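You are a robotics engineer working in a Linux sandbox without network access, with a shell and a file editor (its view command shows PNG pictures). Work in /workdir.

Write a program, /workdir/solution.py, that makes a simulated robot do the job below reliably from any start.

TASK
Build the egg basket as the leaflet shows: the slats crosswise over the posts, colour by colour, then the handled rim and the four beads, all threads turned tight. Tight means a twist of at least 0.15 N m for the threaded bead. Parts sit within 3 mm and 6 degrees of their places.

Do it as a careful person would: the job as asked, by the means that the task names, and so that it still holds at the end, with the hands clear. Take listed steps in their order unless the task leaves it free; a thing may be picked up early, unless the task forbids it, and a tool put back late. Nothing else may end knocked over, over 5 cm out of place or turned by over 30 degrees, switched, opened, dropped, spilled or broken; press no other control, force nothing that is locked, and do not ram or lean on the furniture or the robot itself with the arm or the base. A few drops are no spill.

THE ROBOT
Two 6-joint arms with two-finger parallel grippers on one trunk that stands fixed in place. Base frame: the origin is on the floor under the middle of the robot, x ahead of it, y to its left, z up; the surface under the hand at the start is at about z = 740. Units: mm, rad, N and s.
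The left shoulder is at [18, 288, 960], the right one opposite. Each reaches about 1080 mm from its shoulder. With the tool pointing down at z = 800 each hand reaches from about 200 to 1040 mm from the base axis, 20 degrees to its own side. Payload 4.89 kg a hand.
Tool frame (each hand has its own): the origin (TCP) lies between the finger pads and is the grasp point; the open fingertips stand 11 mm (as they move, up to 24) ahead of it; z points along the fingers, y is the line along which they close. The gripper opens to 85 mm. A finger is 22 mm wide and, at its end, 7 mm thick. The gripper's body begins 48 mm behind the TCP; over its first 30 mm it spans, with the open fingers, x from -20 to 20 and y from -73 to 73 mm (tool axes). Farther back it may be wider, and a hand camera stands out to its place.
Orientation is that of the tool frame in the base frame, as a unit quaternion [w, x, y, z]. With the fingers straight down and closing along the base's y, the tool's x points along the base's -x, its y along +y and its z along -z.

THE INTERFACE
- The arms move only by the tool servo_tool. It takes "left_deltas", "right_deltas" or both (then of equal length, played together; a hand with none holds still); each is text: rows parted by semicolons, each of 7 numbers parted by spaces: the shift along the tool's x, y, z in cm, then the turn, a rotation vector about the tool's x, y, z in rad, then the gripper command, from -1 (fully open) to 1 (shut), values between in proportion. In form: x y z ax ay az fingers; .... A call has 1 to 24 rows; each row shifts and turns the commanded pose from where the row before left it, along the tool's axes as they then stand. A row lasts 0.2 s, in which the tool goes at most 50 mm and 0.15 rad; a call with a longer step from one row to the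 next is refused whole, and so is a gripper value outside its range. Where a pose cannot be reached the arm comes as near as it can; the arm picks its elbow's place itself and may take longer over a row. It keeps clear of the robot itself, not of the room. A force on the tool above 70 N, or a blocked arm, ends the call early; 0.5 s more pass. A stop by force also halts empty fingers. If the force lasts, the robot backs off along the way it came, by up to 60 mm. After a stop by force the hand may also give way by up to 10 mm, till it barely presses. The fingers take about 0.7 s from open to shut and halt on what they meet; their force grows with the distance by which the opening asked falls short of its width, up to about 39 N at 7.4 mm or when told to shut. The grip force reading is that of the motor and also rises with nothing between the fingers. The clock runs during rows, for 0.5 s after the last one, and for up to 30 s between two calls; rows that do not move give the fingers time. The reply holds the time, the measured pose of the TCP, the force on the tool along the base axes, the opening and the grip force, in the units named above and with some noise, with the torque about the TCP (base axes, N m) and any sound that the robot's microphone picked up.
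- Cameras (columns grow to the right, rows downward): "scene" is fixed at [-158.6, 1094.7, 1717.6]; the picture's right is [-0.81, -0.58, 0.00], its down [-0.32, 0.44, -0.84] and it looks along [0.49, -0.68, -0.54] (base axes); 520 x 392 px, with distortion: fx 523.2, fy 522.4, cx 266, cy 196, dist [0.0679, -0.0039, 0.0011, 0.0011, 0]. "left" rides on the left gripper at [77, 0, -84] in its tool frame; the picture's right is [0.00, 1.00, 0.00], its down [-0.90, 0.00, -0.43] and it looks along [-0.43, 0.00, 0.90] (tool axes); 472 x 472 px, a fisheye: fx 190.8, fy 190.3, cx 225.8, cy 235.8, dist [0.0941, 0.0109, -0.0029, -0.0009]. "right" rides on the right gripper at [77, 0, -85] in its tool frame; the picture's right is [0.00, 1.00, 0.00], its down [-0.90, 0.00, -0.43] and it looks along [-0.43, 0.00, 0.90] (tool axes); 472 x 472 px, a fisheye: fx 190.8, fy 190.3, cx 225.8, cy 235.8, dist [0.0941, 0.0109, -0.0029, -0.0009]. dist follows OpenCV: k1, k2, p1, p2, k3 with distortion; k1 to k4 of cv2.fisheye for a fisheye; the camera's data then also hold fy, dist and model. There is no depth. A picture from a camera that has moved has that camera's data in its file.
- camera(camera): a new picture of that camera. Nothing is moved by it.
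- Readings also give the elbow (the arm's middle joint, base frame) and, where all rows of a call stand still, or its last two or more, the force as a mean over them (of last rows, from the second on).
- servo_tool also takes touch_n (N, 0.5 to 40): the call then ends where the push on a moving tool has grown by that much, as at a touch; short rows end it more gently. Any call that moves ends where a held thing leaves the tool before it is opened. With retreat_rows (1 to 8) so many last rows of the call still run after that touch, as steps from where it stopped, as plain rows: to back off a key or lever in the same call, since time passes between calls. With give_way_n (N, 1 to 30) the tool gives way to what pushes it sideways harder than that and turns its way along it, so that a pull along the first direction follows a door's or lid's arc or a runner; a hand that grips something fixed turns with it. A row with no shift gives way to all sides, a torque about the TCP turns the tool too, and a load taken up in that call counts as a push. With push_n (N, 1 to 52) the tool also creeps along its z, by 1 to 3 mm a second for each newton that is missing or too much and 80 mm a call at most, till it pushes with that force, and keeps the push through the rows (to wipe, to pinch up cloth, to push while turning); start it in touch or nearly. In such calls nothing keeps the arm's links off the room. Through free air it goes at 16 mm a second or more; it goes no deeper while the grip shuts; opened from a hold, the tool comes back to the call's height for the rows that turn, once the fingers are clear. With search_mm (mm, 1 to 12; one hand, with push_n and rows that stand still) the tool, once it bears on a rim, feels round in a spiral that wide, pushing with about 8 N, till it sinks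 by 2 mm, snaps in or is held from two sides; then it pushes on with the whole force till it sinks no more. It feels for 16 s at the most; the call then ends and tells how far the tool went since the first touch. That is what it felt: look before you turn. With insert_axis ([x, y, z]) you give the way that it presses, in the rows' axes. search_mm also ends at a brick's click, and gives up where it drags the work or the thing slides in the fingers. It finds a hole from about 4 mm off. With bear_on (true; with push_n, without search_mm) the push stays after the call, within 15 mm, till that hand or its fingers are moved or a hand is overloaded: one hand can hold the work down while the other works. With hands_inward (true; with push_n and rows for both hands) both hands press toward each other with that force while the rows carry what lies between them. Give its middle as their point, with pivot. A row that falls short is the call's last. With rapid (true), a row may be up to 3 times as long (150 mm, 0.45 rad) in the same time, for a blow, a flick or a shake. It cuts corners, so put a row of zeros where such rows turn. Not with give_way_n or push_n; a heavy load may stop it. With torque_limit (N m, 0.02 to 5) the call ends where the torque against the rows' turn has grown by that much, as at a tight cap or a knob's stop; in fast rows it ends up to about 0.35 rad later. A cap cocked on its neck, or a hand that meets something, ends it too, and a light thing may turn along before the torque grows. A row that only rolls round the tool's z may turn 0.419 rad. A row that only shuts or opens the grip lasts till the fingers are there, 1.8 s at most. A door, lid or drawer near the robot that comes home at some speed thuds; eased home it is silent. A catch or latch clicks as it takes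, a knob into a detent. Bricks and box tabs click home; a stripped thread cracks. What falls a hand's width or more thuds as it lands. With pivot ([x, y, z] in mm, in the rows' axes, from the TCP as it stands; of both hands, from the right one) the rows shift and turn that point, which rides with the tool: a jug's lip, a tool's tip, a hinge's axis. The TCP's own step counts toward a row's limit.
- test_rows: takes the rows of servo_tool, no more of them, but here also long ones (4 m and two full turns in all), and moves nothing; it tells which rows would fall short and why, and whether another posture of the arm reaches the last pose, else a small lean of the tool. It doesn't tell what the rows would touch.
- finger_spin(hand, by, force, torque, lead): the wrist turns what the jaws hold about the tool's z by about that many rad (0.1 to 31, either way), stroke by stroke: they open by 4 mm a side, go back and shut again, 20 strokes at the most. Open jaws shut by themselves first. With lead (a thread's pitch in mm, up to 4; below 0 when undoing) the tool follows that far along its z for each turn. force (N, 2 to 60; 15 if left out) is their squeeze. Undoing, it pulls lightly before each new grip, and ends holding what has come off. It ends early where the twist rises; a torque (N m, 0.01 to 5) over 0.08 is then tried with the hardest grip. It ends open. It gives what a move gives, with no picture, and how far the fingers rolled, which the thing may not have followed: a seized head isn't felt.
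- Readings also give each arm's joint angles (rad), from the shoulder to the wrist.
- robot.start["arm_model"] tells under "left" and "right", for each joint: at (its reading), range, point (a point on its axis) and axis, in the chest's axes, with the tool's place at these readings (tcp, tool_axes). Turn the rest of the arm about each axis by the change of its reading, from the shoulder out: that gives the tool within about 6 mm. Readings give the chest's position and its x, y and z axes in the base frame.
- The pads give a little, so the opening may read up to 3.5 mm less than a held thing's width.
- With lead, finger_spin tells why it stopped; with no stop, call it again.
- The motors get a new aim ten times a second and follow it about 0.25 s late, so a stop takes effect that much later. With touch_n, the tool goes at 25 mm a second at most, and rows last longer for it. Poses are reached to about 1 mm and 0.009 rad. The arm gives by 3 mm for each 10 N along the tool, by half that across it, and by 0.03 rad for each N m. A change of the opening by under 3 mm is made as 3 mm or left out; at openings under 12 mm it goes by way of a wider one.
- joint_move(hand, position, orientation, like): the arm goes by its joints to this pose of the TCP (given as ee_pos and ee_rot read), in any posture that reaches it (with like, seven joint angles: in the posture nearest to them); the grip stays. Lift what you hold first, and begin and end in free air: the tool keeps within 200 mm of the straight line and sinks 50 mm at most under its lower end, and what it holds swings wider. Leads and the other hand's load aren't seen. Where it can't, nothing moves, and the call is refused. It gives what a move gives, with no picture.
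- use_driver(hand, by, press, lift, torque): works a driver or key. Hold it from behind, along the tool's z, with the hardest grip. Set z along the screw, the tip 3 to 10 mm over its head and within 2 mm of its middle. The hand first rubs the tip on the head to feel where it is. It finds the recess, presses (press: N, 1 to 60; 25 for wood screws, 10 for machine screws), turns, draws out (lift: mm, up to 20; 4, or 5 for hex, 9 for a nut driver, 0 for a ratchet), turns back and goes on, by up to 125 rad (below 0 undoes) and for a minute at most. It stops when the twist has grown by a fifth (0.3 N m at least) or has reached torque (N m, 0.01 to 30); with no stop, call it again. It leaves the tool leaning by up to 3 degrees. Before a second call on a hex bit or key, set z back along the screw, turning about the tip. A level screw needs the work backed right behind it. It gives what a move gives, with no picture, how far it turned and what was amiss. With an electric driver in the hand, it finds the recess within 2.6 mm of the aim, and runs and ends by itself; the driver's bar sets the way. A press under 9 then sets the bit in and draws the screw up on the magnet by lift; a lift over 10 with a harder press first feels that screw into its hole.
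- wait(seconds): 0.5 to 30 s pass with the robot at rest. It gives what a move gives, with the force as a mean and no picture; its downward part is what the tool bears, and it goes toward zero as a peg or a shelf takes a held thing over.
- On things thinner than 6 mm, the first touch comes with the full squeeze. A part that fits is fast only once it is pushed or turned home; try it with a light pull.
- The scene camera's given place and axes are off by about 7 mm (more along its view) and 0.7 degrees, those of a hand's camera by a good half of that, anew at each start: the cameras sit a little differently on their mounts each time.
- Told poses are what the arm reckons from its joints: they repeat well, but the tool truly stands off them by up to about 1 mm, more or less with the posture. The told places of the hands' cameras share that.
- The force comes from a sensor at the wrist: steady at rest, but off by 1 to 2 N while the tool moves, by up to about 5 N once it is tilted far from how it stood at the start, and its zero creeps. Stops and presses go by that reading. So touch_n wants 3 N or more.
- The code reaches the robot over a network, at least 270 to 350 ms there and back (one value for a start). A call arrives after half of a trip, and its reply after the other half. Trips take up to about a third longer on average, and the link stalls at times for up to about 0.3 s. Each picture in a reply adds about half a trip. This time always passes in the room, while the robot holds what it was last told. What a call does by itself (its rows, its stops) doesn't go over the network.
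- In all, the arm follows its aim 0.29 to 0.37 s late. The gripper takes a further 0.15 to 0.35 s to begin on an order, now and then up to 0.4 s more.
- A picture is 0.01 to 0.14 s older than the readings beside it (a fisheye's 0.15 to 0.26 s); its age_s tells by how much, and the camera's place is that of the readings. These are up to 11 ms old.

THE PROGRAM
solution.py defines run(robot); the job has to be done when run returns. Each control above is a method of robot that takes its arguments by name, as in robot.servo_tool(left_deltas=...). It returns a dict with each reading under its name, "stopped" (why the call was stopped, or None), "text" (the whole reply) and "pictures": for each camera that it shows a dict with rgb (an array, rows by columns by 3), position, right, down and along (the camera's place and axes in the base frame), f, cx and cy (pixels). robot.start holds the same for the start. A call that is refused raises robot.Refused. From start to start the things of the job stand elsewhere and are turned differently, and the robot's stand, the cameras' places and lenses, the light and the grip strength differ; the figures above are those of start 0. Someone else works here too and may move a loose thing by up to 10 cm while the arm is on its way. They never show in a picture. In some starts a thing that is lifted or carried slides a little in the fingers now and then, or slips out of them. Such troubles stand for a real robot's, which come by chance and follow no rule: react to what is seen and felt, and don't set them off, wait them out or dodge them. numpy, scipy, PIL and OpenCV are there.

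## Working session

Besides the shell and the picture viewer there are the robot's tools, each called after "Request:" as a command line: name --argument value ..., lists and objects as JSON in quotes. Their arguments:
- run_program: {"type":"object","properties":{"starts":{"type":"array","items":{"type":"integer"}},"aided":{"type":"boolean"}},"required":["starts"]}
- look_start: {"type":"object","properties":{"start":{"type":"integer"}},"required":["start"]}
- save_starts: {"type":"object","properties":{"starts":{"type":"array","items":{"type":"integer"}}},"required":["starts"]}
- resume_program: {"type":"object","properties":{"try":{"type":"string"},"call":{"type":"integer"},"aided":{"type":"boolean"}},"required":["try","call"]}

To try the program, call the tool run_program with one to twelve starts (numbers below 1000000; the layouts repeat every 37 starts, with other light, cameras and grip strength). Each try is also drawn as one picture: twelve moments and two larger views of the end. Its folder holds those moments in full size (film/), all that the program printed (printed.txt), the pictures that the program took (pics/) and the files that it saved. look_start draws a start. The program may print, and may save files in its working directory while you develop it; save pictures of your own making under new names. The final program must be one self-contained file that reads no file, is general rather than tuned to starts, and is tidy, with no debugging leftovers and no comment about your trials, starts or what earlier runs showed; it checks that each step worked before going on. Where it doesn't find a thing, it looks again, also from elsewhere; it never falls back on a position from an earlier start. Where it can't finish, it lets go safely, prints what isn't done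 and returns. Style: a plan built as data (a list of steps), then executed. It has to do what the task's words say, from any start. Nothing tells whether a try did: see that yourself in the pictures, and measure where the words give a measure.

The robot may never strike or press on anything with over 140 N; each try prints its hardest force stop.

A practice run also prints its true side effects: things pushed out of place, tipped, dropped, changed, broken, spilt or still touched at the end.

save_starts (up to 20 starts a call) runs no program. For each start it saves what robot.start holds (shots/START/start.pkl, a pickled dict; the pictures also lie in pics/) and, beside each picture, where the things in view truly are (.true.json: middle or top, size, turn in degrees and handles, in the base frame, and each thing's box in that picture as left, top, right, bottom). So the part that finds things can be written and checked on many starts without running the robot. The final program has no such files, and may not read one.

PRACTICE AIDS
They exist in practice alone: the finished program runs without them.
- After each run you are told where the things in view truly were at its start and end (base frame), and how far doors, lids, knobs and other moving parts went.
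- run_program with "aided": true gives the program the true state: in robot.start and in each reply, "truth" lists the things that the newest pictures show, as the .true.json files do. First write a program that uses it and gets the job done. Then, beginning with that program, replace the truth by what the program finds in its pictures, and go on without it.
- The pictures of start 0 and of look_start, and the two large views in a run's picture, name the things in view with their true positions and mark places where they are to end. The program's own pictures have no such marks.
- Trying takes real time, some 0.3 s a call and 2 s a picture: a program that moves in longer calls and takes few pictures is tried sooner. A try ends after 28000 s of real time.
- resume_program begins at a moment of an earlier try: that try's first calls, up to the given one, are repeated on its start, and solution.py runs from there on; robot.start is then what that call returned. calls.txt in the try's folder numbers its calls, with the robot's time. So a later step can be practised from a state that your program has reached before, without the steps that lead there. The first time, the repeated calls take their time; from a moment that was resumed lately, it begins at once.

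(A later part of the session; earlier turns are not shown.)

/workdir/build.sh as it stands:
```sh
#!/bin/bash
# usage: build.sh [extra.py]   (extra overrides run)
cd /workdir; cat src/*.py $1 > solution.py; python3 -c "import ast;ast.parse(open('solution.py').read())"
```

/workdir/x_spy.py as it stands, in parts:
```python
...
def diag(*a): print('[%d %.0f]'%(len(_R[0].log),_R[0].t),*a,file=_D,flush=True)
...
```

Request:
run_program --starts '[61,62,63,64,65,66,67,68,69,70,71,72]' --aided true

```text
start 61: the program ran to its end; ended at 1163 s after 441 calls; force stops 0; side effects: none; picture: runs/028_start61/film.png
truly, at the start (base frame, mm): basket floor board middle [718.0, 65.0, 771.0], turned 159.0 degrees; basket slat middle [470.0, 129.0, 746.0], turned 66.0 degrees; basket slat middle [643.0, -323.0, 746.0], turned -125.0 degrees; basket slat middle [563.0, -105.0, 746.0], turned -26.0 degrees; basket slat middle [545.0, 198.0, 746.0], turned -102.0 degrees; basket slat middle [706.0, 252.0, 746.0], turned -135.0 degrees; basket slat middle [590.0, -169.0, 746.0], turned 2.0 degrees; handled basket rim middle [916.0, 189.0, 789.0], turned 6.0 degrees; threaded bead middle [791.0, -58.0, 752.0], turned -29.0 degrees; threaded bead middle [740.0, -162.0, 752.0], turned -44.0 degrees; threaded bead middle [739.0, -241.0, 752.0], turned 101.0 degrees; threaded bead middle [825.0, -171.0, 752.0], turned -175.0 degrees
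truly, at the end (base frame, mm): basket floor board middle [632.0, 30.0, 771.0], turned 178.0 degrees; basket slat middle [630.0, -22.0, 755.0], turned -2.0 degrees; basket slat middle [633.0, 82.0, 755.0], turned 178.0 degrees; basket slat middle [579.0, 32.0, 767.0], turned 88.0 degrees; basket slat middle [683.0, 28.0, 767.0], turned 88.0 degrees; basket slat middle [629.0, -22.0, 779.0], turned 178.0 degrees; basket slat middle [633.0, 82.0, 779.0], turned -2.0 degrees; handled basket rim middle [631.0, 30.0, 834.0], turned -2.0 degrees; threaded bead middle [685.0, 80.0, 805.0], turned -107.0 degrees; threaded bead middle [578.0, -20.0, 805.0], turned -11.0 degrees; threaded bead middle [581.0, 84.0, 805.0], turned 28.0 degrees; threaded bead middle [682.0, -24.0, 805.0], turned -104.0 degrees; pincushion middle [663.0, 640.0, 758.0], turned 90.0 degrees
lay the first pink slat: the left arm did not get through: stopped in row 7 (left hand): the held thing left the tool; the commanded pose is now the measured one
lay the second pink slat: the left arm did not get through: stopped in row 7 (left hand): the held thing left the tool; the commanded pose is now the measured one
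The basket is built and all four beads are tight.

start 62: the program ran to its end; ended at 1001 s after 385 calls; force stops 0; side effects: none; picture: runs/028_start62/film.png
truly, at the start (base frame, mm): basket floor board middle [706.0, -60.0, 771.0], turned -74.0 degrees; basket slat middle [539.0, -25.0, 746.0], turned -52.0 degrees; basket slat middle [739.0, -343.0, 746.0], turned -111.0 degrees; basket slat middle [684.0, -178.0, 746.0], turned 2.0 degrees; basket slat middle [690.0, 242.0, 746.0], turned -51.0 degrees; basket slat middle [608.0, 64.0, 746.0], turned -5.0 degrees; basket slat middle [622.0, -240.0, 746.0], turned -19.0 degrees; handled basket rim middle [932.0, 152.0, 789.0], turned -99.0 degrees; threaded bead middle [856.0, -99.0, 752.0], turned 155.0 degrees; threaded bead middle [751.0, -233.0, 752.0], turned 107.0 degrees; threaded bead middle [830.0, -184.0, 752.0], turned -9.0 degrees; threaded bead middle [888.0, -167.0, 752.0], turned 92.0 degrees
truly, at the end (base frame, mm): basket floor board middle [687.0, -57.0, 771.0], turned -2.0 degrees; basket slat middle [685.0, -109.0, 755.0], turned -2.0 degrees; basket slat middle [689.0, -5.0, 755.0], turned 178.0 degrees; basket slat middle [635.0, -55.0, 767.0], turned 88.0 degrees; basket slat middle [739.0, -59.0, 767.0], turned -92.0 degrees; basket slat middle [685.0, -109.0, 779.0], turned -2.0 degrees; basket slat middle [689.0, -5.0, 779.0], turned -2.0 degrees; handled basket rim middle [687.0, -58.0, 834.0], turned 178.0 degrees; threaded bead middle [633.0, -107.0, 805.0], turned -174.0 degrees; threaded bead middle [637.0, -3.0, 805.0], turned 43.0 degrees; threaded bead middle [737.0, -111.0, 805.0], turned 60.0 degrees; threaded bead middle [741.0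, -7.0, 805.0], turned -22.0 degrees; pincushion middle [713.0, 590.0, 758.0], turned 90.0 degrees
The basket is built and all four beads are tight.

start 63: the program ran to its end; ended at 1356 s after 505 calls; force stops 0; side effects: none; picture: runs/028_start63/film.png
truly, at the start (base frame, mm): basket floor board middle [677.0, 12.0, 771.0], turned 143.0 degrees; basket slat middle [612.0, 139.0, 746.0], turned 0.0 degrees; basket slat middle [613.0, -255.0, 746.0], turned 2.0 degrees; basket slat middle [489.0, -57.0, 746.0], turned 3.0 degrees; basket slat middle [661.0, 342.0, 746.0], turned -43.0 degrees; basket slat middle [588.0, 222.0, 746.0], turned -154.0 degrees; basket slat middle [569.0, -174.0, 746.0], turned 34.0 degrees; handled basket rim middle [798.0, 190.0, 789.0], turned -89.0 degrees; threaded bead middle [691.0, -153.0, 752.0], turned -29.0 degrees; threaded bead middle [769.0, -159.0, 752.0], turned 86.0 degrees; threaded bead middle [858.0, -117.0, 752.0], turned 6.0 degrees; threaded bead middle [805.0, -86.0, 752.0], turned -118.0 degrees
truly, at the end (base frame, mm): basket floor board middle [666.0, 0.0, 771.0], turned 177.0 degrees; basket slat middle [664.0, -51.0, 755.0], turned -3.0 degrees; basket slat middle [669.0, 53.0, 755.0], turned -3.0 degrees; basket slat middle [614.0, 3.0, 767.0], turned 87.0 degrees; basket slat middle [718.0, -2.0, 767.0], turned -93.0 degrees; basket slat middle [669.0, 52.0, 779.0], turned 177.0 degrees; basket slat middle [663.0, -52.0, 779.0], turned -3.0 degrees; handled basket rim middle [666.0, 0.0, 834.0], turned -3.0 degrees; threaded bead middle [716.0, -54.0, 805.0], turned 45.0 degrees; threaded bead middle [617.0, 55.0, 805.0], turned 17.0 degrees; threaded bead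 middle [721.0, 50.0, 805.0], turned -95.0 degrees; threaded bead middle [612.0, -49.0, 805.0], turned -93.0 degrees; pincushion middle [663.0, 640.0, 758.0], turned 90.0 degrees
lay the first pink slat: the left arm did not get through: stopped in row 6 (left hand): the held thing left the tool; the commanded pose is now the measured one
put on the handled rim: the left arm did not get through: stopped in row 7 (left hand): the held thing left the tool; the commanded pose is now the measured one
put on the handled rim: the white rim has slid in the fingers
The basket is built and all four beads are tight.

start 64: the program ran to its end; ended at 1044 s after 396 calls; force stops 0; side effects: none; picture: runs/028_start64/film.png
truly, at the start (base frame, mm): basket floor board middle [645.0, 5.0, 771.0], turned 17.0 degrees; basket slat middle [632.0, 135.0, 746.0], turned -7.0 degrees; basket slat middle [641.0, -229.0, 746.0], turned 174.0 degrees; basket slat middle [596.0, -124.0, 746.0], turned 13.0 degrees; basket slat middle [642.0, 295.0, 746.0], turned -149.0 degrees; basket slat middle [621.0, 196.0, 746.0], turned -12.0 degrees; basket slat middle [645.0, -186.0, 746.0], turned -2.0 degrees; handled basket rim middle [820.0, 213.0, 789.0], turned -86.0 degrees; threaded bead middle [857.0, 19.0, 752.0], turned 51.0 degrees; threaded bead middle [869.0, -57.0, 752.0], turned 116.0 degrees; threaded bead middle [770.0, -196.0, 752.0], turned -126.0 degrees; threaded bead middle [799.0, -33.0, 752.0], turned -98.0 degrees
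truly, at the end (base frame, mm): basket floor board middle [568.0, 9.0, 771.0], turned -3.0 degrees; basket slat middle [570.0, 61.0, 755.0], turned -3.0 degrees; basket slat middle [565.0, -42.0, 755.0], turned 177.0 degrees; basket slat middle [619.0, 6.0, 767.0], turned 87.0 degrees; basket slat middle [516.0, 11.0, 767.0], turned 87.0 degrees; basket slat middle [570.0, 61.0, 779.0], turned -3.0 degrees; basket slat middle [565.0, -43.0, 779.0], turned -3.0 degrees; handled basket rim middle [568.0, 9.0, 834.0], turned -3.0 degrees; threaded bead middle [622.0, 59.0, 805.0], turned -29.0 degrees; threaded bead middle [513.0, -40.0, 805.0], turned 114.0 degrees; threaded bead middle [617.0, -45.0, 805.0], turned -55.0 degrees; threaded bead middle [518.0, 63.0, 805.0], turned -129.0 degrees; pincushion middle [663.0, 640.0, 758.0], turned 90.0 degrees
The basket is built and all four beads are tight.

start 65: the program ran to its end; ended at 1292 s after 508 calls; force stops 0; side effects: none; picture: runs/028_start65/film.png
truly, at the start (base frame, mm): basket floor board middle [657.0, 25.0, 771.0], turned 122.0 degrees; basket slat middle [660.0, 163.0, 746.0], turned 0.0 degrees; basket slat middle [699.0, -245.0, 746.0], turned -154.0 degrees; basket slat middle [529.0, -117.0, 746.0], turned -18.0 degrees; basket slat middle [609.0, 300.0, 746.0], turned 126.0 degrees; basket slat middle [653.0, 200.0, 746.0], turned -1.0 degrees; basket slat middle [671.0, -142.0, 746.0], turned 38.0 degrees; handled basket rim middle [818.0, 202.0, 789.0], turned -89.0 degrees; threaded bead middle [829.0, -60.0, 752.0], turned 62.0 degrees; threaded bead middle [789.0, -118.0, 752.0], turned 113.0 degrees; threaded bead middle [730.0, -331.0, 752.0],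 turned 172.0 degrees; threaded bead middle [841.0, -166.0, 752.0], turned 75.0 degrees
truly, at the end (base frame, mm): basket floor board middle [586.0, 17.0, 771.0], turned 177.0 degrees; basket slat middle [583.0, -34.0, 755.0], turned -3.0 degrees; basket slat middle [590.0, 69.0, 755.0], turned 177.0 degrees; basket slat middle [638.0, 14.0, 767.0], turned 87.0 degrees; basket slat middle [534.0, 21.0, 767.0], turned 87.0 degrees; basket slat middle [590.0, 69.0, 779.0], turned -3.0 degrees; basket slat middle [583.0, -34.0, 779.0], turned -3.0 degrees; handled basket rim middle [587.0, 18.0, 834.0], turned -3.0 degrees; threaded bead middle [531.0, -31.0, 805.0], turned 57.0 degrees; threaded bead middle [641.0, 66.0, 805.0], turned 1.0 degrees; threaded bead middle [538.0, 72.0, 805.0], turned 109.0 degrees; threaded bead middle [635.0, -38.0, 805.0], turned 146.0 degrees; pincushion middle [663.0, 640.0, 758.0], turned 90.0 degrees
lay the second yellow slat: the yellow slat is not where it was
The basket is built and all four beads are tight.

start 66: the program ran to its end; ended at 1364 s after 557 calls; force stops 0; side effects: none; picture: runs/028_start66/film.png
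truly, at the start (base frame, mm): basket floor board middle [750.0, 0.0, 771.0], turned -89.0 degrees; basket slat middle [727.0, 105.0, 746.0], turned -7.0 degrees; basket slat middle [729.0, -279.0, 746.0], turned -1.0 degrees; basket slat middle [743.0, -93.0, 746.0], turned 0.0 degrees; basket slat middle [752.0, 308.0, 746.0], turned -151.0 degrees; basket slat middle [576.0, 79.0, 746.0], turned 169.0 degrees; basket slat middle [690.0, -211.0, 746.0], turned 28.0 degrees; handled basket rim middle [892.0, 185.0, 789.0], turned -89.0 degrees; threaded bead middle [879.0, 65.0, 752.0], turned 178.0 degrees; threaded bead middle [822.0, -180.0, 752.0], turned 91.0 degrees; threaded bead middle [803.0, -235.0, 752.0], turned 57.0 degrees; threaded bead middle [894.0, -15.0, 752.0], turned -78.0 degrees
truly, at the end (base frame, mm): basket floor board middle [577.0, -43.0, 771.0], turned -4.0 degrees; basket slat middle [573.0, -95.0, 755.0], turned -4.0 degrees; basket slat middle [581.0, 9.0, 755.0], turned -5.0 degrees; basket slat middle [629.0, -47.0, 767.0], turned 86.0 degrees; basket slat middle [526.0, -39.0, 767.0], turned 86.0 degrees; basket slat middle [574.0, -96.0, 779.0], turned 176.0 degrees; basket slat middle [581.0, 8.0, 779.0], turned -4.0 degrees; handled basket rim middle [578.0, -44.0, 834.0], turned -4.0 degrees; threaded bead middle [633.0, 5.0, 805.0], turned 73.0 degrees; threaded bead middle [626.0, -99.0, 805.0], turned 163.0 degrees; threaded bead middle [529.0, 12.0, 805.0], turned -3.0 degrees; threaded bead middle [522.0, -92.0, 805.0], turned -9.0 degrees
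put on the handled rim: the left arm did not get through: stopped in row 14 (left hand): the held thing left the tool; the commanded pose is now the measured one
start the near right bead: the blue bead does not go over the posts
The basket is built and all four beads are tight.

start 67: the program ran to its end; ended at 1119 s after 462 calls; force stops 0; side effects: none; picture: runs/028_start67/film.png
truly, at the start (base frame, mm): basket floor board middle [750.0, 15.0, 771.0], turned 106.0 degrees; basket slat middle [761.0, 148.0, 746.0], turned 4.0 degrees; basket slat middle [578.0, -228.0, 746.0], turned 137.0 degrees; basket slat middle [680.0, -123.0, 746.0], turned 14.0 degrees; basket slat middle [711.0, 350.0, 746.0], turned 63.0 degrees; basket slat middle [606.0, 161.0, 746.0], turned 147.0 degrees; basket slat middle [756.0, -206.0, 746.0], turned -6.0 degrees; handled basket rim middle [919.0, 183.0, 789.0], turned -87.0 degrees; threaded bead middle [787.0, -145.0, 752.0], turned -107.0 degrees; threaded bead middle [920.0, -103.0, 752.0], turned 62.0 degrees; threaded bead middle [930.0, -212.0, 752.0], turned 1.0 degrees; threaded bead middle [868.0, -189.0, 752.0], turned -53.0 degrees
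truly, at the end (base frame, mm): basket floor board middle [589.0, 6.0, 771.0], turned 177.0 degrees; basket slat middle [592.0, 58.0, 755.0], turned -3.0 degrees; basket slat middle [586.0, -45.0, 755.0], turned 177.0 degrees; basket slat middle [641.0, 4.0, 767.0], turned 87.0 degrees; basket slat middle [537.0, 10.0, 767.0], turned -93.0 degrees; basket slat middle [592.0, 58.0, 779.0], turned 177.0 degrees; basket slat middle [586.0, -46.0, 779.0], turned -3.0 degrees; handled basket rim middle [589.0, 6.0, 834.0], turned -3.0 degrees; threaded bead middle [638.0, -48.0, 805.0], turned -38.0 degrees; threaded bead middle [534.0, -43.0, 805.0], turned 57.0 degrees; threaded bead middle [643.0, 56.0, 805.0], turned -110.0 degrees; threaded bead middle [540.0, 61.0, 805.0], turned -121.0 degrees
The basket is built and all four beads are tight.

start 68: the program ran to its end; ended at 1092 s after 418 calls; force stops 0; side effects: none; picture: runs/028_start68/film.png
truly, at the start (base frame, mm): basket floor board middle [749.0, 23.0, 771.0], turned 168.0 degrees; basket slat middle [710.0, 145.0, 746.0], turned -3.0 degrees; basket slat middle [722.0, -293.0, 746.0], turned 33.0 degrees; basket slat middle [673.0, -118.0, 746.0], turned 12.0 degrees; basket slat middle [608.0, 310.0, 746.0], turned -68.0 degrees; basket slat middle [769.0, 233.0, 746.0], turned -14.0 degrees; basket slat middle [698.0, -209.0, 746.0], turned 1.0 degrees; handled basket rim middle [924.0, 220.0, 789.0], turned -91.0 degrees; threaded bead middle [826.0, -162.0, 752.0], turned 177.0 degrees; threaded bead middle [871.0, -81.0, 752.0], turned 54.0 degrees; threaded bead middle [876.0, -156.0, 752.0], turned 75.0 degrees; threaded bead middle [931.0, -216.0, 752.0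], turned -140.0 degrees
truly, at the end (base frame, mm): basket floor board middle [587.0, 6.0, 771.0], turned 178.0 degrees; basket slat middle [589.0, 58.0, 755.0], turned -2.0 degrees; basket slat middle [585.0, -45.0, 755.0], turned -2.0 degrees; basket slat middle [638.0, 5.0, 767.0], turned 88.0 degrees; basket slat middle [535.0, 8.0, 767.0], turned -91.0 degrees; basket slat middle [588.0, 58.0, 779.0], turned -2.0 degrees; basket slat middle [585.0, -46.0, 779.0], turned -1.0 degrees; handled basket rim middle [587.0, 6.0, 834.0], turned -2.0 degrees; threaded bead middle [536.0, 60.0, 805.0], turned 112.0 degrees; threaded bead middle [533.0, -44.0, 805.0], turned 86.0 degrees; threaded bead middle [637.0, -47.0, 805.0], turned 154.0 degrees; threaded bead middle [640.0, 56.0, 805.0], turned 114.0 degrees
lay the first green slat: the green slat is not where it was
The basket is built and all four beads are tight.

start 69: the program ran to its end; ended at 1096 s after 429 calls; force stops 0; side effects: none; picture: runs/028_start69/film.png
truly, at the start (base frame, mm): basket floor board middle [824.0, -14.0, 771.0], turned -165.0 degrees; basket slat middle [595.0, -39.0, 746.0], turned 9.0 degrees; basket slat middle [516.0, -165.0, 746.0], turned 21.0 degrees; basket slat middle [700.0, -177.0, 746.0], turned -14.0 degrees; basket slat middle [518.0, 207.0, 746.0], turned 155.0 degrees; basket slat middle [734.0, 152.0, 746.0], turned -75.0 degrees; basket slat middle [720.0, -256.0, 746.0], turned 3.0 degrees; handled basket rim middle [933.0, 178.0, 789.0], turned -29.0 degrees; threaded bead middle [799.0, -133.0, 752.0], turned -2.0 degrees; threaded bead middle [697.0, -54.0, 752.0], turned 128.0 degrees; threaded bead middle [846.0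, -234.0, 752.0], turned 37.0 degrees; threaded bead middle [860.0, -132.0, 752.0], turned 77.0 degrees
truly, at the end (base frame, mm): basket floor board middle [468.0, 73.0, 771.0], turned 176.0 degrees; basket slat middle [471.0, 125.0, 755.0], turned -4.0 degrees; basket slat middle [464.0, 21.0, 755.0], turned -4.0 degrees; basket slat middle [519.0, 70.0, 767.0], turned 86.0 degrees; basket slat middle [415.0, 76.0, 767.0], turned 86.0 degrees; basket slat middle [471.0, 125.0, 779.0], turned -3.0 degrees; basket slat middle [464.0, 22.0, 779.0], turned -4.0 degrees; handled basket rim middle [468.0, 73.0, 834.0], turned -4.0 degrees; threaded bead middle [412.0, 25.0, 805.0], turned 53.0 degrees; threaded bead middle [419.0, 128.0, 805.0], turned 91.0 degrees; threaded bead middle [516.0, 18.0, 805.0], turned 109.0 degrees; threaded bead middle [523.0, 122.0, 805.0], turned -34.0 degrees; pincushion middle [713.0, 590.0, 758.0], turned 90.0 degrees
start the near right bead: the blue bead has slid in the fingers
The basket is built and all four beads are tight.

start 70: the program ran to its end; ended at 1018 s after 392 calls; force stops 0; side effects: none; picture: runs/028_start70/film.png
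truly, at the start (base frame, mm): basket floor board middle [623.0, -6.0, 771.0], turned 178.0 degrees; basket slat middle [783.0, -20.0, 746.0], turned 12.0 degrees; basket slat middle [555.0, -347.0, 746.0], turned 36.0 degrees; basket slat middle [621.0, -150.0, 746.0], turned 135.0 degrees; basket slat middle [679.0, 254.0, 746.0], turned 142.0 degrees; basket slat middle [576.0, 111.0, 746.0], turned 22.0 degrees; basket slat middle [698.0, -266.0, 746.0], turned -26.0 degrees; handled basket rim middle [858.0, 135.0, 789.0], turned -95.0 degrees; threaded bead middle [813.0, -108.0, 752.0], turned 34.0 degrees; threaded bead middle [783.0, -169.0, 752.0], turned 81.0 degrees; threaded bead middle [851.0, -338.0, 752.0], turned 114.0 degrees; threaded bead middle [888.0, -151.0, 752.0], turned 30.0 degrees
truly, at the end (base frame, mm): basket floor board middle [622.0, -1.0, 771.0], turned 175.0 degrees; basket slat middle [618.0, -52.0, 755.0], turned -5.0 degrees; basket slat middle [627.0, 51.0, 755.0], turned -5.0 degrees; basket slat middle [673.0, -5.0, 767.0], turned -95.0 degrees; basket slat middle [570.0, 4.0, 767.0], turned 85.0 degrees; basket slat middle [617.0, -52.0, 779.0], turned -5.0 degrees; basket slat middle [627.0, 51.0, 779.0], turned -5.0 degrees; handled basket rim middle [622.0, -1.0, 834.0], turned -5.0 degrees; threaded bead middle [566.0, -48.0, 805.0], turned 58.0 degrees; threaded bead middle [669.0, -57.0, 805.0], turned 152.0 degrees; threaded bead middle [575.0, 56.0, 805.0], turned 43.0 degrees; threaded bead middle [678.0, 47.0, 805.0], turned -89.0 degrees
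lay the second pink slat: the pink slat is not where it was
The basket is built and all four beads are tight.

start 71: the program ran to its end; ended at 990 s after 378 calls; force stops 0; side effects: none; picture: runs/028_start71/film.png
truly, at the start (base frame, mm): basket floor board middle [652.0, 7.0, 771.0], turned -64.0 degrees; basket slat middle [582.0, 144.0, 746.0], turned -3.0 degrees; basket slat middle [616.0, -261.0, 746.0], turned 28.0 degrees; basket slat middle [770.0, -116.0, 746.0], turned 0.0 degrees; basket slat middle [661.0, 321.0, 746.0], turned -172.0 degrees; basket slat middle [590.0, 184.0, 746.0], turned -2.0 degrees; basket slat middle [607.0, -118.0, 746.0], turned 7.0 degrees; handled basket rim middle [868.0, 220.0, 789.0], turned -104.0 degrees; threaded bead middle [829.0, 64.0, 752.0], turned -49.0 degrees; threaded bead middle [731.0, -244.0, 752.0], turned -3.0 degrees; threaded bead middle [877.0, -144.0, 752.0], turned 96.0 degrees; threaded bead middle [863.0, -63.0, 752.0], turned -142.0 degrees
truly, at the end (base frame, mm): basket floor board middle [587.0, 12.0, 771.0], turned -4.0 degrees; basket slat middle [583.0, -39.0, 755.0], turned -4.0 degrees; basket slat middle [591.0, 65.0, 755.0], turned -4.0 degrees; basket slat middle [639.0, 9.0, 767.0], turned 86.0 degrees; basket slat middle [535.0, 17.0, 767.0], turned 86.0 degrees; basket slat middle [590.0, 65.0, 779.0], turned -4.0 degrees; basket slat middle [584.0, -39.0, 779.0], turned -4.0 degrees; handled basket rim middle [587.0, 13.0, 834.0], turned 176.0 degrees; threaded bead middle [538.0, 68.0, 805.0], turned -92.0 degrees; threaded bead middle [635.0, -43.0, 805.0], turned 59.0 degrees; threaded bead middle [642.0, 61.0, 805.0], turned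 -22.0 degrees; threaded bead middle [531.0, -36.0, 805.0], turned -147.0 degrees
The basket is built and all four beads are tight.

start 72: the program ran to its end; ended at 1256 s after 497 calls; force stops 0; side effects: none; picture: runs/028_start72/film.png
truly, at the start (base frame, mm): basket floor board middle [763.0, -30.0, 771.0], turned -124.0 degrees; basket slat middle [801.0, 107.0, 746.0], turned 5.0 degrees; basket slat middle [656.0, -297.0, 746.0], turned -173.0 degrees; basket slat middle [821.0, -182.0, 746.0], turned -6.0 degrees; basket slat middle [751.0, 249.0, 746.0], turned -152.0 degrees; basket slat middle [772.0, 153.0, 746.0], turned -1.0 degrees; basket slat middle [895.0, -249.0, 746.0], turned 2.0 degrees; handled basket rim middle [957.0, 169.0, 789.0], turned -81.0 degrees; threaded bead middle [909.0, -121.0, 752.0], turned -156.0 degrees; threaded bead middle [930.0, -174.0, 752.0], turned 97.0 degrees; threaded bead middle [971.0, -343.0, 752.0], turned 48.0 degrees; threaded bead middle [984.0, -114.0, 752.0], turned 180.0 degrees
truly, at the end (base frame, mm): basket floor board middle [589.0, -3.0, 771.0], turned 179.0 degrees; basket slat middle [588.0, -55.0, 755.0], turned -1.0 degrees; basket slat middle [590.0, 49.0, 755.0], turned 179.0 degrees; basket slat middle [641.0, -4.0, 767.0], turned 90.0 degrees; basket slat middle [538.0, -3.0, 767.0], turned 89.0 degrees; basket slat middle [590.0, 49.0, 779.0], turned 0.0 degrees; basket slat middle [588.0, -55.0, 779.0], turned 0.0 degrees; handled basket rim middle [589.0, -3.0, 834.0], turned -1.0 degrees; threaded bead middle [642.0, 48.0, 805.0], turned 102.0 degrees; threaded bead middle [641.0, -56.0, 805.0], turned 166.0 degrees; threaded bead middle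 [538.0, 49.0, 805.0], turned -16.0 degrees; threaded bead middle [537.0, -55.0, 805.0], turned -179.0 degrees
put on the handled rim: the white rim is not where it was
The basket is built and all four beads are tight.
```

```bash
cd /workdir; grep -h "TEXT" runs/028_start*/diag.txt | sed 's/^\[[0-9 ]*\]//' | cut -c1-200 | sort | uniq -c | sort -rn | head -20; echo; grep -h "examine" runs/028_start*/diag.txt | grep -v "lean 0 " ; echo; sed -n '/near right bead/,/STEP tighten/p' runs/028_start66/diag.txt | cut -c1-170 | head -80; grep -h " tighten .* True" runs/028_start*/diag.txt | cut -c1-190
```

```text
      1    TEXT ['heard: thud']


[297 687] STEP start the near right bead
[300 698]   track blue bead True [1.] (894.5 -14.5 739.8|0.0 0.0 30.0)
[302 704]   track blue bead True [0.97] (895.2 -13.6 739.8|0.0 0.0 30.1)
[305 712]   take right blue bead w25.5 f[ 0.1 -0.1  0.1] in (2.3 1.3 30.7|-0.2 -168.8 0.3)
[307 718]   stop row 11 (right hand): TOUCH
[307 718]   let_go blue bead off (0.7 -0.2 0.0|-0.0 0.0 0.2) [0.4 1.4 0.7]
[310 723]   track blue bead True [1.] (795.8 -61.8 739.8|0.0 0.0 30.0)
[313 732]   track blue bead True [0.92] (795.8 -61.0 739.8|0.0 0.0 30.0)
[313 732]   examine [796. -61. 752.] lean 0 ag [0.92]
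[316 737]   track blue bead True [0.95] (795.7 -62.0 739.8|0.0 0.0 30.0)
[318 744]   track blue bead True [0.94] (795.9 -61.1 739.8|0.0 0.0 30.1)
[321 752]   take right blue bead w25.5 f[0.3 1.6 0. ] in (0.5 0.2 30.8|0.1 179.9 -0.1)
[324 758]   sight (0.5 0.7 30.8|0.1 179.9 -0.1) 0.92
[326 762]   sight (0.4 0.7 30.8|0.1 179.9 -0.1) 0.96
[328 766]   stop row 5 (right hand): TOUCH
[330 768]   sight (0.6 0.8 30.8|0.1 179.9 -0.1) 0.93
[332 772]   stop row 3 (right hand): TOUCH
[334 773]   sight (0.6 0.8 30.8|0.1 179.9 -0.1) 0.93
[336 777]   stop row 3 (right hand): TOUCH
[338 779]   sight (0.5 0.7 30.8|0.1 179.9 -0.1) 0.96
[340 783]   stop row 4 (right hand): TOUCH
[342 785]   sight (0.6 0.7 30.8|0.1 179.9 -0.1) 0.89
[344 788]   stop row 3 (right hand): TOUCH
[346 790]   sight (0.4 0.8 30.8|0.1 179.9 -0.1) 0.86
[348 794]   stop row 5 (right hand): TOUCH
[350 796]   sight (0.5 0.8 30.8|0.1 179.9 -0.1) 0.80
[352 800]   stop row 5 (right hand): TOUCH
[354 802]   sight (0.5 0.7 30.8|0.1 179.9 -0.1) 0.89
[356 806]   stop row 4 (right hand): TOUCH
[358 808]   sight (0.4 0.7 30.8|0.1 179.9 -0.1) 0.86
[360 812]   stop row 4 (right hand): TOUCH
[362 814]   sight (0.5 0.8 30.8|0.1 179.9 -0.1) 0.93
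[364 817]   stop row 3 (right hand): TOUCH
[366 819]   sight (0.6 0.7 30.8|0.1 179.9 -0.1) 0.85
[368 823]   stop row 4 (right hand): TOUCH
[370 825]   sight (0.5 0.6 30.8|0.1 179.9 -0.1) 0.90
[372 829]   stop row 5 (right hand): TOUCH
[374 831]   sight (0.4 0.7 30.8|0.1 179.9 -0.1) 0.97
[376 834]   stop row 3 (right hand): TOUCH
[378 836]   sight (0.4 0.7 30.8|0.1 179.9 -0.1) 0.93
[380 840]   stop row 4 (right hand): TOUCH
[380 840] TROUBLE in put_on : the blue bead does not go over the posts
[385 851]   stop row 11 (right hand): TOUCH
[385 851]   let_go blue bead off (0.4 -0.2 -0.7|-0.0 -0.1 0.0) [0.5 1.  1.7]
[404 889]   track wood board True [0.89] (576.8 -44.7 739.8|0.0 0.0 -1.5)
[404 889]   find_parts wo(577 -45) bl(526 -181) ag 0.88 0.81
[407 907]   track blue bead True [0.91] (525.9 -180.6 739.8|0.0 0.0 0.0)
[407 907]   examine [ 526. -181.  752.] lean 0 ag [0.91]
[410 912]   track blue bead True [0.98] (525.8 -181.1 739.8|0.0 0.0 0.0)
[412 919]   track blue bead True [0.81 0.39 0.44 0.4  0.26] (526.1 -180.9 739.8|0.0 0.0 0.0)
[415 927]   take right blue bead w25.5 f[-0.8  1.4 -0.4] in (-0.1 0.1 31.1|0.1 179.9 -0.4)
[418 932]   sight (-0.1 0.7 31.1|0.1 179.9 -0.4) 0.99
[420 936]   sight (-0.1 0.8 31.1|0.1 179.9 -0.4) 0.93
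[422 941]   stop row 5 (right hand): TOUCH
[424 942]   sight (-0.1 0.7 31.1|0.1 179.9 -0.4) 0.90
[426 946]   stop row 4 (right hand): TOUCH
[428 948]   sight (-0.0 0.7 31.1|0.1 179.9 -0.4) 0.93
[430 952]   stop row 4 (right hand): TOUCH
[432 954]   sight (-0.1 0.7 31.1|0.1 179.9 -0.4) 1.00
[434 958]   stop row 3 (right hand): TOUCH
[436 960]   sight (-0.1 0.7 31.1|0.1 179.9 -0.4) 0.86
[438 964]   stop row 4 (right hand): TOUCH
[440 965]   sight (-0.1 0.7 31.1|0.1 179.9 -0.4) 0.90
[442 969]   stop row 3 (right hand): TOUCH
[444 971]   sight (-0.1 0.7 31.1|0.1 179.9 -0.4) 0.96
[446 975]   stop row 6 (right hand): TOUCH
[447 978]   let_go blue bead off (1.1 1.0 -0.8|0.0 -0.0 -23.0) [-0.1  1.4  3.5]
[451 983]   track wood board True [0.89] (576.5 -43.8 739.8|0.0 0.0 -1.7)
[451 983]   check_seated 0.95
[451 983] STEP tighten the near left and far right beads
[500 1165] STEP tighten the far left and near right beads
[504 1175]   track wood board True [0.83] (577.9 -45.3 739.8|0.0 0.0 -2.3)
[508 1187]   track wood board True [0.86] (576.7 -44.7 739.8|0.0 0.0 -2.2)
[522 1295]   stop row 19 (right hand): TORQUE
[530 1309]   tighten right True zero 0.010 [0.22, 0.22] roll 0.24 turns [6.5 6.2 6.2 6.2]
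[531 1311]   stop row 4 (left hand): TORQUE
[539 1325]   tighten left True zero 0.020 [0.1, 0.05, 0.12, 0.2, 0.23] roll 0.61 turns [6.5 6.2 6.5 6.2]
[542 1332] STEP check the finished basket
[552 1352]   track wood board True [0.89] (577.9 -43.6 739.8|0.0 0.0 -4.0)
[552 1352]   check_basket [52.3, 52.2, 52.7, 52.8] [0.89 0.97 0.92 0.8  0.94]
[373 941]   tighten right True zero 0.030 [0.18, 0.15, 0.12, 0.15, 0.27] roll 0.62 turns [6.2 6.2]
[381 962]   tighten left True zero 0.010 [0.0, 0.14, 0.23, 0.19] roll 0.37 turns [7.1 6.2]
[417 1115]   tighten left True zero 0.000 [0.14, 0.07, 0.09, 0.19, 0.22] roll 0.62 turns [7.1 6.2 6.2 6.2]
[423 1124]   tighten right True zero 0.020 [0.15, 0.26] roll 0.24 turns [7.1 6.2 6.2 6.5]
[319 791]   tighten left True zero 0.010 [0.2, 0.19, 0.07, 0.18] roll 0.50 turns [6.2 6.2]
[325 801]   tighten right True zero 0.015 [0.12, 0.25] roll 0.24 turns [6.2 6.5]
[359 950]   tighten left True zero 0.000 [0.0, 0.13, 0.17, 0.28] roll 0.36 turns [6.2 6.5 6.2 6.2]
[367 964]   tighten right True zero 0.000 [0.01, 0.07, 0.14, 0.2, 0.3] roll 0.49 turns [6.2 6.5 6.2 6.5]
[438 1144]   tighten left True zero 0.020 [0.16, 0.22, 0.32] roll 0.37 turns [6.2 6.2]
[446 1158]   tighten right True zero -0.020 [-0.03, 0.06, 0.13, 0.19, 0.16] roll 0.49 turns [6.2 6.5]
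[480 1307]   tighten right True zero -0.020 [0.06, 0.12, 0.28] roll 0.36 turns [6.2 6.5 6.2 6.2]
[487 1319]   tighten left True zero 0.020 [0.11, 0.19, 0.24] roll 0.36 turns [6.2 6.5 6.5 6.2]
[328 828]   tighten right True zero 0.055 [0.2, 0.23, 0.31] roll 0.36 turns [6.2 6.2]
[335 840]   tighten left True zero 0.010 [0.01, 0.08, 0.15, 0.26] roll 0.36 turns [6.5 6.2]
[370 993]   tighten left True zero 0.000 [0.12, 0.07, 0.18, 0.24] roll 0.49 turns [6.5 6.2 6.2 6.2]
[378 1006]   tighten right True zero 0.050 [0.03, 0.19, 0.13, 0.21, 0.33] roll 0.49 turns [6.5 6.2 6.2 6.5]
[364 899]   tighten left True zero -0.015 [0.14, 0.11, 0.06, 0.04, 0.01, 0.16, 0.11, 0.05, 0.05, -0.02, 0.18] roll 1.24 turns [6.2 6.2]
[399 978]   tighten right True zero -0.020 [0.16, 0.11, 0.02, -0.03, 0.06, 0.11, 0.11] roll 0.12 turns [6.2 6.5]
[467 1205]   tighten right True zero -0.025 [0.05, 0.16, 0.11, 0.08, 0.01, 0.03, 0.16] roll 0.87 turns [6.2 6.5 6.2 6.2]
[490 1253]   tighten left True zero -0.020 [0.16, 0.11, 0.08, -0.04, 0.06, 0.16, 0.12, 0.03, 0.02, 0.06, 0.16] roll 0.62 turns [6.2 6.5 7.1 6.2]
[487 1140]   tighten right True zero -0.010 [0.0, 0.05, 0.03, 0.05, 0.08, 0.1, 0.15, 0.17, 0.18] roll 0.99 turns [6.2 6.2]
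[497 1159]   tighten left True zero 0.010 [0.17, 0.14, 0.1, 0.05, 0.18, 0.27] roll 0.74 turns [6.5 6.2]
[530 1309]   tighten right True zero 0.010 [0.22, 0.22] roll 0.24 turns [6.5 6.2 6.2 6.2]
[539 1325]   tighten left True zero 0.020 [0.1, 0.05, 0.12, 0.2, 0.23] roll 0.61 turns [6.5 6.2 6.5 6.2]
[401 919]   tighten left True zero 0.030 [0.21, 0.29] roll 0.24 turns [6.2 6.2]
[406 928]   tighten right True zero -0.020 [0.27] roll 0.12 turns [6.2 6.5]
[438 1072]   tighten left True zero 0.020 [0.27] roll 0.12 turns [6.2 6.5 6.2 6.2]
[444 1082]   tighten right True zero -0.010 [0.16, 0.31] roll 0.24 turns [6.2 6.5 6.2 6.5]
[335 854]   tighten left True zero 0.000 [0.0, 0.1, 0.06, 0.14, 0.2, 0.24] roll 0.62 turns [6.2 6.2]
[343 867]   tighten right True zero -0.035 [0.08, 0.12, 0.13, 0.18] roll 0.49 turns [6.2 6.5]
[392 1040]   tighten right True zero -0.020 [-0.02, 0.07, 0.07, 0.23] roll 0.37 turns [6.2 6.5 6.5 6.5]
[400 1054]   tighten left True zero 0.000 [0.08, 0.12, 0.17, 0.25] roll 0.49 turns [6.2 6.5 6.8 6.5]
[355 869]   tighten right True zero 0.005 [0.19, 0.1, 0.07, 0.01, 0.19, 0.17] roll 0.75 turns [6.2 6.2]
[362 880]   tighten left True zero -0.015 [0.09, 0.17, 0.2] roll 0.37 turns [6.5 6.2]
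[403 1037]   tighten left True zero -0.015 [0.1, 0.04, 0.0, 0.16, 0.16, 0.16, 0.06, 0.01, 0.11, 0.2] roll 1.25 turns [6.5 6.2 6.2 6.2]
[411 1058]   tighten right True zero 0.000 [0.04, 0.1, 0.25] roll 0.36 turns [6.5 6.2 6.2 7.1]
[326 809]   tighten left True zero 0.005 [0.2, 0.12, 0.05, 0.22] roll 0.49 turns [6.2 6.2]
[334 822]   tighten right True zero 0.010 [0.15, 0.19, 0.19, 0.28] roll 0.49 turns [6.2 6.5]
[368 969]   tighten left True zero 0.005 [0.1, 0.23, 0.25] roll 0.37 turns [6.2 6.5 6.2 6.2]
[374 980]   tighten right True zero 0.015 [0.24, 0.27] roll 0.24 turns [6.2 6.5 6.2 6.5]
[311 777]   tighten left True zero 0.030 [0.16, 0.25, 0.4] roll 0.36 turns [6.2 6.2]
[317 787]   tighten right True zero -0.020 [0.14, 0.29] roll 0.24 turns [6.2 6.5]
[351 938]   tighten left True zero 0.035 [0.18, 0.21, 0.37] roll 0.37 turns [6.2 6.5 6.2 6.2]
[360 953]   tighten right True zero -0.020 [0.04, 0.07, 0.13, 0.21, 0.25] roll 0.62 turns [6.2 6.5 6.2 6.5]
[394 975]   tighten right True zero -0.010 [0.02, 0.1, 0.17, 0.12, 0.08, 0.06, 0.05, 0.15] roll 0.99 turns [6.2 6.2]
[415 1019]   tighten left True zero 0.000 [0.16, 0.14, 0.06, 0.03, 0.03, 0.11, 0.17, 0.11, 0.05, 0.01, 0.2] roll 0.37 turns [7.1 6.2]
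[452 1172]   tighten left True zero -0.010 [0.16, 0.15, 0.12, 0.05, 0.02, 0.2] roll 0.74 turns [7.1 6.2 6.2 6.2]
[479 1219]   tighten right True zero -0.005 [0.18, 0.14, 0.1, 0.03, 0.03, 0.16, 0.14, 0.09, 0.07, -0.01, 0.18] roll 1.24 turns [7.1 6.2 6.2 6.5]
```

```bash
cd /workdir && python3 - <<'E'
import glob,re,collections,numpy as np
rows=collections.defaultdict(list)
for d in sorted(glob.glob('runs/019_*')+glob.glob('runs/02[2358]_*')):
    try: L=open(d+'/diag.txt').read().split('\n')
    except: continue
    step=None;n=0
    for l in L:
        if 'STEP' in l: step=l.split('STEP ')[1]
        if ' take ' in l: n=0; hand=l.split()[3]
        if 'TOUCH' in l: n+=1
        if step and 'bead' in step and 'start' in step:
            if 'does not go' in l: rows[step].append((d[5:],hand,99,None))
            m=re.search(r'let_go blue bead off \((\S+) (\S+) (\S+)\|\S+ \S+ (\S+)\)',l)
            if m and abs(float(m[4]))>15: rows[step].append((d[5:],hand,n,(float(m[1]),float(m[2]))))
for s,r in rows.items():
    print(s,len(r),sorted(collections.Counter(x[2] for x in r).items()),collections.Counter(x[1] for x in r))
    print('   ',[(x[0],x[1][0],x[2],x[3]) for x in r if x[2]>2])
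E
```

```text
start the near left bead 49 [(0, 6), (1, 35), (2, 3), (3, 2), (4, 2), (8, 1)] Counter({'right': 39, 'left': 10})
    [('019_start19', 'r', 4, (-1.3, -0.6)), ('022_start56', 'r', 8, (1.9, -0.3)), ('023_start75', 'r', 4, (0.9, 0.5)), ('023_start90', 'r', 3, (-0.5, -0.5)), ('028_start70', 'r', 3, (-0.7, -0.4))]
start the far right bead 49 [(0, 1), (1, 36), (2, 6), (3, 3), (4, 1), (5, 1), (8, 1)] Counter({'right': 49})
    [('019_start17', 'r', 4, (0.7, 1.2)), ('022_start49', 'r', 5, (0.2, -0.0)), ('023_start83', 'r', 3, (0.1, 1.4)), ('023_start90', 'r', 3, (-0.2, -1.9)), ('028_start66', 'r', 3, (-0.1, 0.7)), ('028_start67', 'r', 8, (-0.4, 1.9))]
start the far left bead 49 [(0, 5), (1, 34), (2, 3), (3, 3), (4, 3), (5, 1)] Counter({'right': 32, 'left': 17})
    [('019_start12', 'l', 4, (-0.2, -0.6)), ('019_start15', 'r', 5, (-0.9, -0.1)), ('019_start19', 'l', 4, (-0.3, -0.8)), ('019_start23', 'l', 3, (0.8, 0.8)), ('023_start80', 'l', 3, (0.2, -1.4)), ('023_start84', 'l', 4, (0.7, 0.8)), ('023_start90', 'l', 3, (1.1, 0.8))]
start the near right bead 51 [(0, 1), (1, 35), (2, 2), (3, 5), (4, 3), (7, 2), (13, 1), (99, 2)] Counter({'right': 49, 'left': 2})
    [('019_start12', 'r', 99, None), ('019_start12', 'r', 4, (-0.7, 1.3)), ('019_start17', 'r', 4, (-0.4, 1.2)), ('019_start18', 'r', 4, (-0.5, 0.9)), ('022_start56', 'r', 7, (0.4, 1.3)), ('022_start57', 'r', 3, (-0.8, 1.2)), ('022_start74', 'r', 3, (-0.1, 0.8)), ('023_start76', 'r', 3, (-0.5, 0.9)), ('023_start90', 'r', 3, (-0.6, 0.3)), ('025_start27', 'r', 3, (-0.4, 1.1)), ('028_start66', 'r', 99, None), ('028_start66', 'r', 7, (1.1, 1.0)), ('028_start67', 'r', 13, (-0.7, 1.4))]
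```

```bash
cd /workdir && ./build.sh && md5sum solution.py && cp solution.py tmp/final_candidate2.py && awk 'length>120' solution.py; python3 -m pyflakes solution.py 2>&1 | head; grep -n "open(\|pickle\|truth\|diag\|print(" solution.py; python3 - <<'E'
import ast,collections
s=open('/workdir/solution.py').read(); t=ast.parse(s)
used=collections.Counter()
for n in ast.walk(t):
    if isinstance(n,ast.Name) and isinstance(n.ctx,ast.Load): used[n.id]+=1
    if isinstance(n,ast.Attribute) and isinstance(n.ctx,ast.Load): used[n.attr]+=1
defs=[n.name for n in ast.walk(t) if isinstance(n,(ast.FunctionDef,ast.ClassDef))]+[x.id for n in t.body if isinstance(n,ast.Assign) for x in ast.walk(n.targets[0]) if isinstance(x,ast.Name)]
defs+=[n.attr for n in ast.walk(t) if isinstance(n,ast.Attribute) and isinstance(n.ctx,ast.Store)]
print('unused:',sorted({d for d in defs if not used[d] and not d.startswith('__')}))
E
cat src/b_fitting.py
```

```text
c48b177417306c572b5a13fbb00fbd67  solution.py
python3.13: No module named pyflakes
1140:    def in_the_open(self, part):
1253:                if (self.lacks(colour, count) and self.in_the_open(part)
1254:                        and self.best_fit(self.views, part, poses, AGREES[shape] + 0.12) and self.in_the_open(part)):
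1706:                print(f"{step.name}: {trouble}")
1714:                print(f"clearing the hands: {trouble}")
1747:            print("Not done: " + "; ".join(rest.name for rest in plan[index:]))
1750:        print("The basket is built and all four beads are tight.")
unused: ['force', 'run']


# ---------------------------------------------------------------- pictures and outline fitting

class View:
    """One picture of a hand's fisheye camera."""

    def __init__(self, picture, hand):
        self.hand = hand
        self.lens = picture
        self.light = ((np.asarray(picture["rgb"]) / 255.0) ** 2.2).astype(np.float32)
        self.told = camera_pose(picture)
        self.tool = self.told @ inverse(hand.mount)
        self.fingers = finger_blocks(hand.opening)

    @property
    def camera(self):
        return self.told @ twist(self.hand.mount_error)

    def project(self, points):
        camera = self.camera
        x, y, z = np.moveaxis((points - camera[:3, 3]) @ camera[:3, :3], -1, 0)
        off_axis = np.hypot(x, y) + 1e-9
        angle = np.arctan2(off_axis, z)
        bent = np.polyval([*self.lens["dist"][3::-1], 1], np.minimum(angle, 1.5) ** 2)
        scale = angle * bent / off_axis
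        return np.stack([self.lens["f"] * scale * x + self.lens["cx"],
                         self.lens["fy"] * scale * y + self.lens["cy"]], -1)

    def sample(self, pixels):
        pixels = pixels.astype(np.float32)
        return cv2.remap(self.light, pixels[..., 0], pixels[..., 1], cv2.INTER_CUBIC)

    def in_field(self, pixels):
        size = np.array(self.light.shape[1::-1])
        from_axis = length(pixels - (self.lens["cx"], self.lens["cy"]))
        return (from_axis < 0.47 * size.min()) & ((pixels > 4) & (pixels < size - 5)).all(-1)

    def past_fingers(self, points, margin=2.0):
        back = inverse(self.tool)
        points, eye = carry(back, points), carry(back, self.camera[:3, 3])
        return ~np.any([block.hides(points, eye, margin) for block in self.fingers], axis=0)

    def shows(self, part):
        return part.holder is None or part.holder is self.hand


def camera_pose(picture):
    pose = frame(picture["position"])
    axes = np.array([picture["right"], picture["down"], picture["along"]], float).T
    pose[:3, :3] = Rotation.from_matrix(axes).as_matrix()
    return pose


def visible_outline(view, part, parts):
    """The samples of the part's outline that nothing hides in this view, in the part's frame."""
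    place, eye = part.place(view.tool), view.camera[:3, 3]
    samples = np.vstack(part.shape.outline(carry(inverse(place), eye)))
    points = carry(place, samples[:, :3])
    seen = view.in_field(view.project(points)) & view.past_fingers(points)
    for other in {part, *parts}:
        if view.shows(other) and seen.any():
            back = inverse(other.place(view.tool))
            own_points, own_eye = carry(back, points), carry(back, eye)
            built = other is not part and (other.base is not None or other is part.base)
            margin = -0.3 if built else 1.0
            for block in other.shape.blocks:
                hidden = block.hides(own_points, own_eye, margin)
                seen &= ~hidden | ((other is part) & (samples[:, 7] == block.group))
    return samples[seen]


def find_edges(view, pixels, normals, reach):
    """For each pixel, the offset along its normal to the best edge nearby, and its contrast."""
    steps = np.arange(-reach - 1.5, reach + 1.51, 0.25)
    line = pixels[:, None] + steps[None, :, None] * normals[:, None]
    sideways = (normals[:, ::-1] * (-1, 1))[:, None]
    profile = sum(view.sample(line + k * sideways) for k in (-0.8, 0, 0.8)) / 3
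    slope = 4 * gaussian_filter1d(profile, 2.0, axis=1, order=1)
    slope = length(slope / np.sqrt(np.abs(profile.mean(1, keepdims=True)) + 0.01))
    peak = np.zeros(slope.shape, bool)
    peak[:, 5:-5] = (slope[:, 5:-5] >= slope[:, 4:-6]) & (slope[:, 5:-5] > slope[:, 6:-4])
    best = np.clip((slope * peak * np.exp(-0.5 * (steps / reach) ** 2)).argmax(1), 1, len(steps) - 2)
    before, at, after = (slope[np.arange(len(best)), best + k] for k in (-1, 0, 1))
    offset = steps[best] + 0.125 * np.clip((before - after) / (before - 2 * at + after - 1e-9), -1, 1)
    return offset, at * peak.any(1)


class Match:
    """A part's outline samples in one view, paired with the edges found there."""
    FAINT, CLEAR = 0.025, 0.08

    def __init__(self, view, part, parts, reach):
        self.view, self.part = view, part
        samples = visible_outline(view, part, parts)
        self.points, self.count = samples[:, :3], len(samples)
        if self.count:
            self.expected = pixels = self.pixels(self.points)
            tangents = unit(self.pixels(self.points + 0.1 * samples[:, 3:6]) - pixels)
            self.normals = tangents[:, ::-1] * (1, -1)
            offset, contrast = find_edges(view, pixels, self.normals, reach)
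            self.edges = pixels + offset[:, None] * self.normals
            self.worth = samples[:, 6]
            self.clarity = (contrast > self.FAINT) * np.minimum(contrast / self.CLEAR, 1)

    def pixels(self, points):
        return self.view.project(carry(self.part.place(self.view.tool), points))

    def misses(self):
        return ((self.pixels(self.points) - self.edges) * self.normals).sum(1)


def match_all(views, group, parts, reach):
    """Matches for a group of parts; a sample counts for little where a neighbouring edge could be taken for its own."""
    matches = []
    for view in views:
        own = [m for m in (Match(view, part, parts, reach) for part in group if view.shows(part)) if m.count]
        for m in own:
            way = np.vstack([other.expected for other in own]) - m.expected[:, None]
            parallel = np.abs(m.normals @ np.vstack([other.normals for other in own]).T) > 0.97
            across = np.abs((way * m.normals[:, None]).sum(-1))
            beside = parallel & (across > 0.8) & (across < reach + 1.5) & (length(way) < reach + 6)
            m.worth = m.worth * np.where(beside.any(1), 0.3, 1.0)
        matches += own
    return matches


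def agreement(views, part, parts, tolerance=0.8):
    """The share of the visible outline of a part, and of all seated on it, that lies on an edge."""
    matches = match_all(views, [part] + [other for other in parts if other.base is part], parts, 1.5)
    hits = sum(m.worth ** 2 @ (np.sqrt(m.clarity) * (np.abs(m.misses()) < tolerance)) for m in matches)
    return hits / max(sum(m.worth @ m.worth for m in matches), 10)


def fit(views, slack, parts, reaches=(4.0, 2.5, 1.5, 1.2), hand=None):
    """Moves the parts in `slack` until their outlines lie on the edges in the views.

    `slack` gives the likely error of each part's three shifts and three turns: about the TCP
    for a held part, else about its middle. Parts seated on a base move with it.
    With `hand`, the mounting error of that hand's camera is fitted as well.
    """
    free = list(slack)
    first = [part.pose for part in free]
    pivots = [frame(carry(part.pose, part.shape.middle) * (part.holder is None)) for part in free]
    spread = np.concatenate([slack[part] for part in free] + [MOUNT_SLACK] * (hand is not None))
    first_error = None if hand is None else hand.mount_error
    riders = [part for part in parts if part.base in slack and part not in slack]

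    def assume(values):
        for k, (part, pose, pivot) in enumerate(zip(free, first, pivots)):
            part.pose = pivot @ twist(values[6 * k:6 * k + 6]) @ inverse(pivot) @ pose
        if hand is not None:
            hand.mount_error = first_error + values[-6:]

    values, live = np.zeros(len(spread)), np.flatnonzero(spread)
    for reach in reaches:
        matches = match_all(views, free + riders, parts, reach)
        if not matches:
            return
        trust = np.concatenate([m.worth * m.clarity * (0.8 if m.part in riders else 1.0) for m in matches])

        def misses(at):
            assume(at)
            return np.concatenate([m.misses() for m in matches])

        now = misses(values)
        slopes = np.stack([(misses(values + 1e-3 * spread * (np.arange(len(spread)) == k)) - now) * 1e3
                           for k in live], 1)
        start = values[live] / spread[live]
        step, scale = np.zeros(len(live)), 0.25 * reach
        for _ in range(8):
            weight = trust ** 2 / (scale ** 2 + (now + slopes @ step) ** 2)
            normal = slopes.T @ (weight[:, None] * slopes) + np.eye(len(live))
            step = -np.linalg.solve(normal, slopes.T @ (weight * now) + start)
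        values[live] += step * spread[live]
        assume(values)


def hole_direction(view, middle):
    """The direction from a bead's middle to its black hole, if this view shows the hole."""
    spokes = unit(np.stack(np.meshgrid(*3 * [np.arange(-5.5, 6)]), -1).reshape(-1, 3))
    points = middle + BEAD_HEIGHT / 2 * spokes
    seen = (spokes @ unit(view.camera[:3, 3] - middle) > 0.35) & view.past_fingers(points)
    if not seen.any():
        return None
    blue = view.sample(view.project(points[seen])[None])[0, :, 2]
    black = blue < 0.05 * np.median(blue)
    return unit(spokes[seen][black].mean(0)) if black.sum() > 2 else None


def top_unevenness(view, bead):
    """How unevenly a bead's top is shaded: hardly at all if its flat end is up."""
    spots = [(x, y, BEAD_HEIGHT) for x, y in product(range(-4, 5), repeat=2)]
    light = view.sample(view.project(carry(bead.pose, spots)).reshape(9, 9, 2)).mean(-1)
    return cv2.blur(light, (3, 3)).std() / light.mean()


MOUNT_SLACK = np.array([4.0, 4.0, 4.0, 0.008, 0.008, 0.008])
ON_TABLE = np.array([5.0, 5.0, 0.3, 0.0, 0.0, 0.08])
ASTRAY = np.array([5.0, 5.0, 5.0, 0.1, 0.1, 0.08])
```

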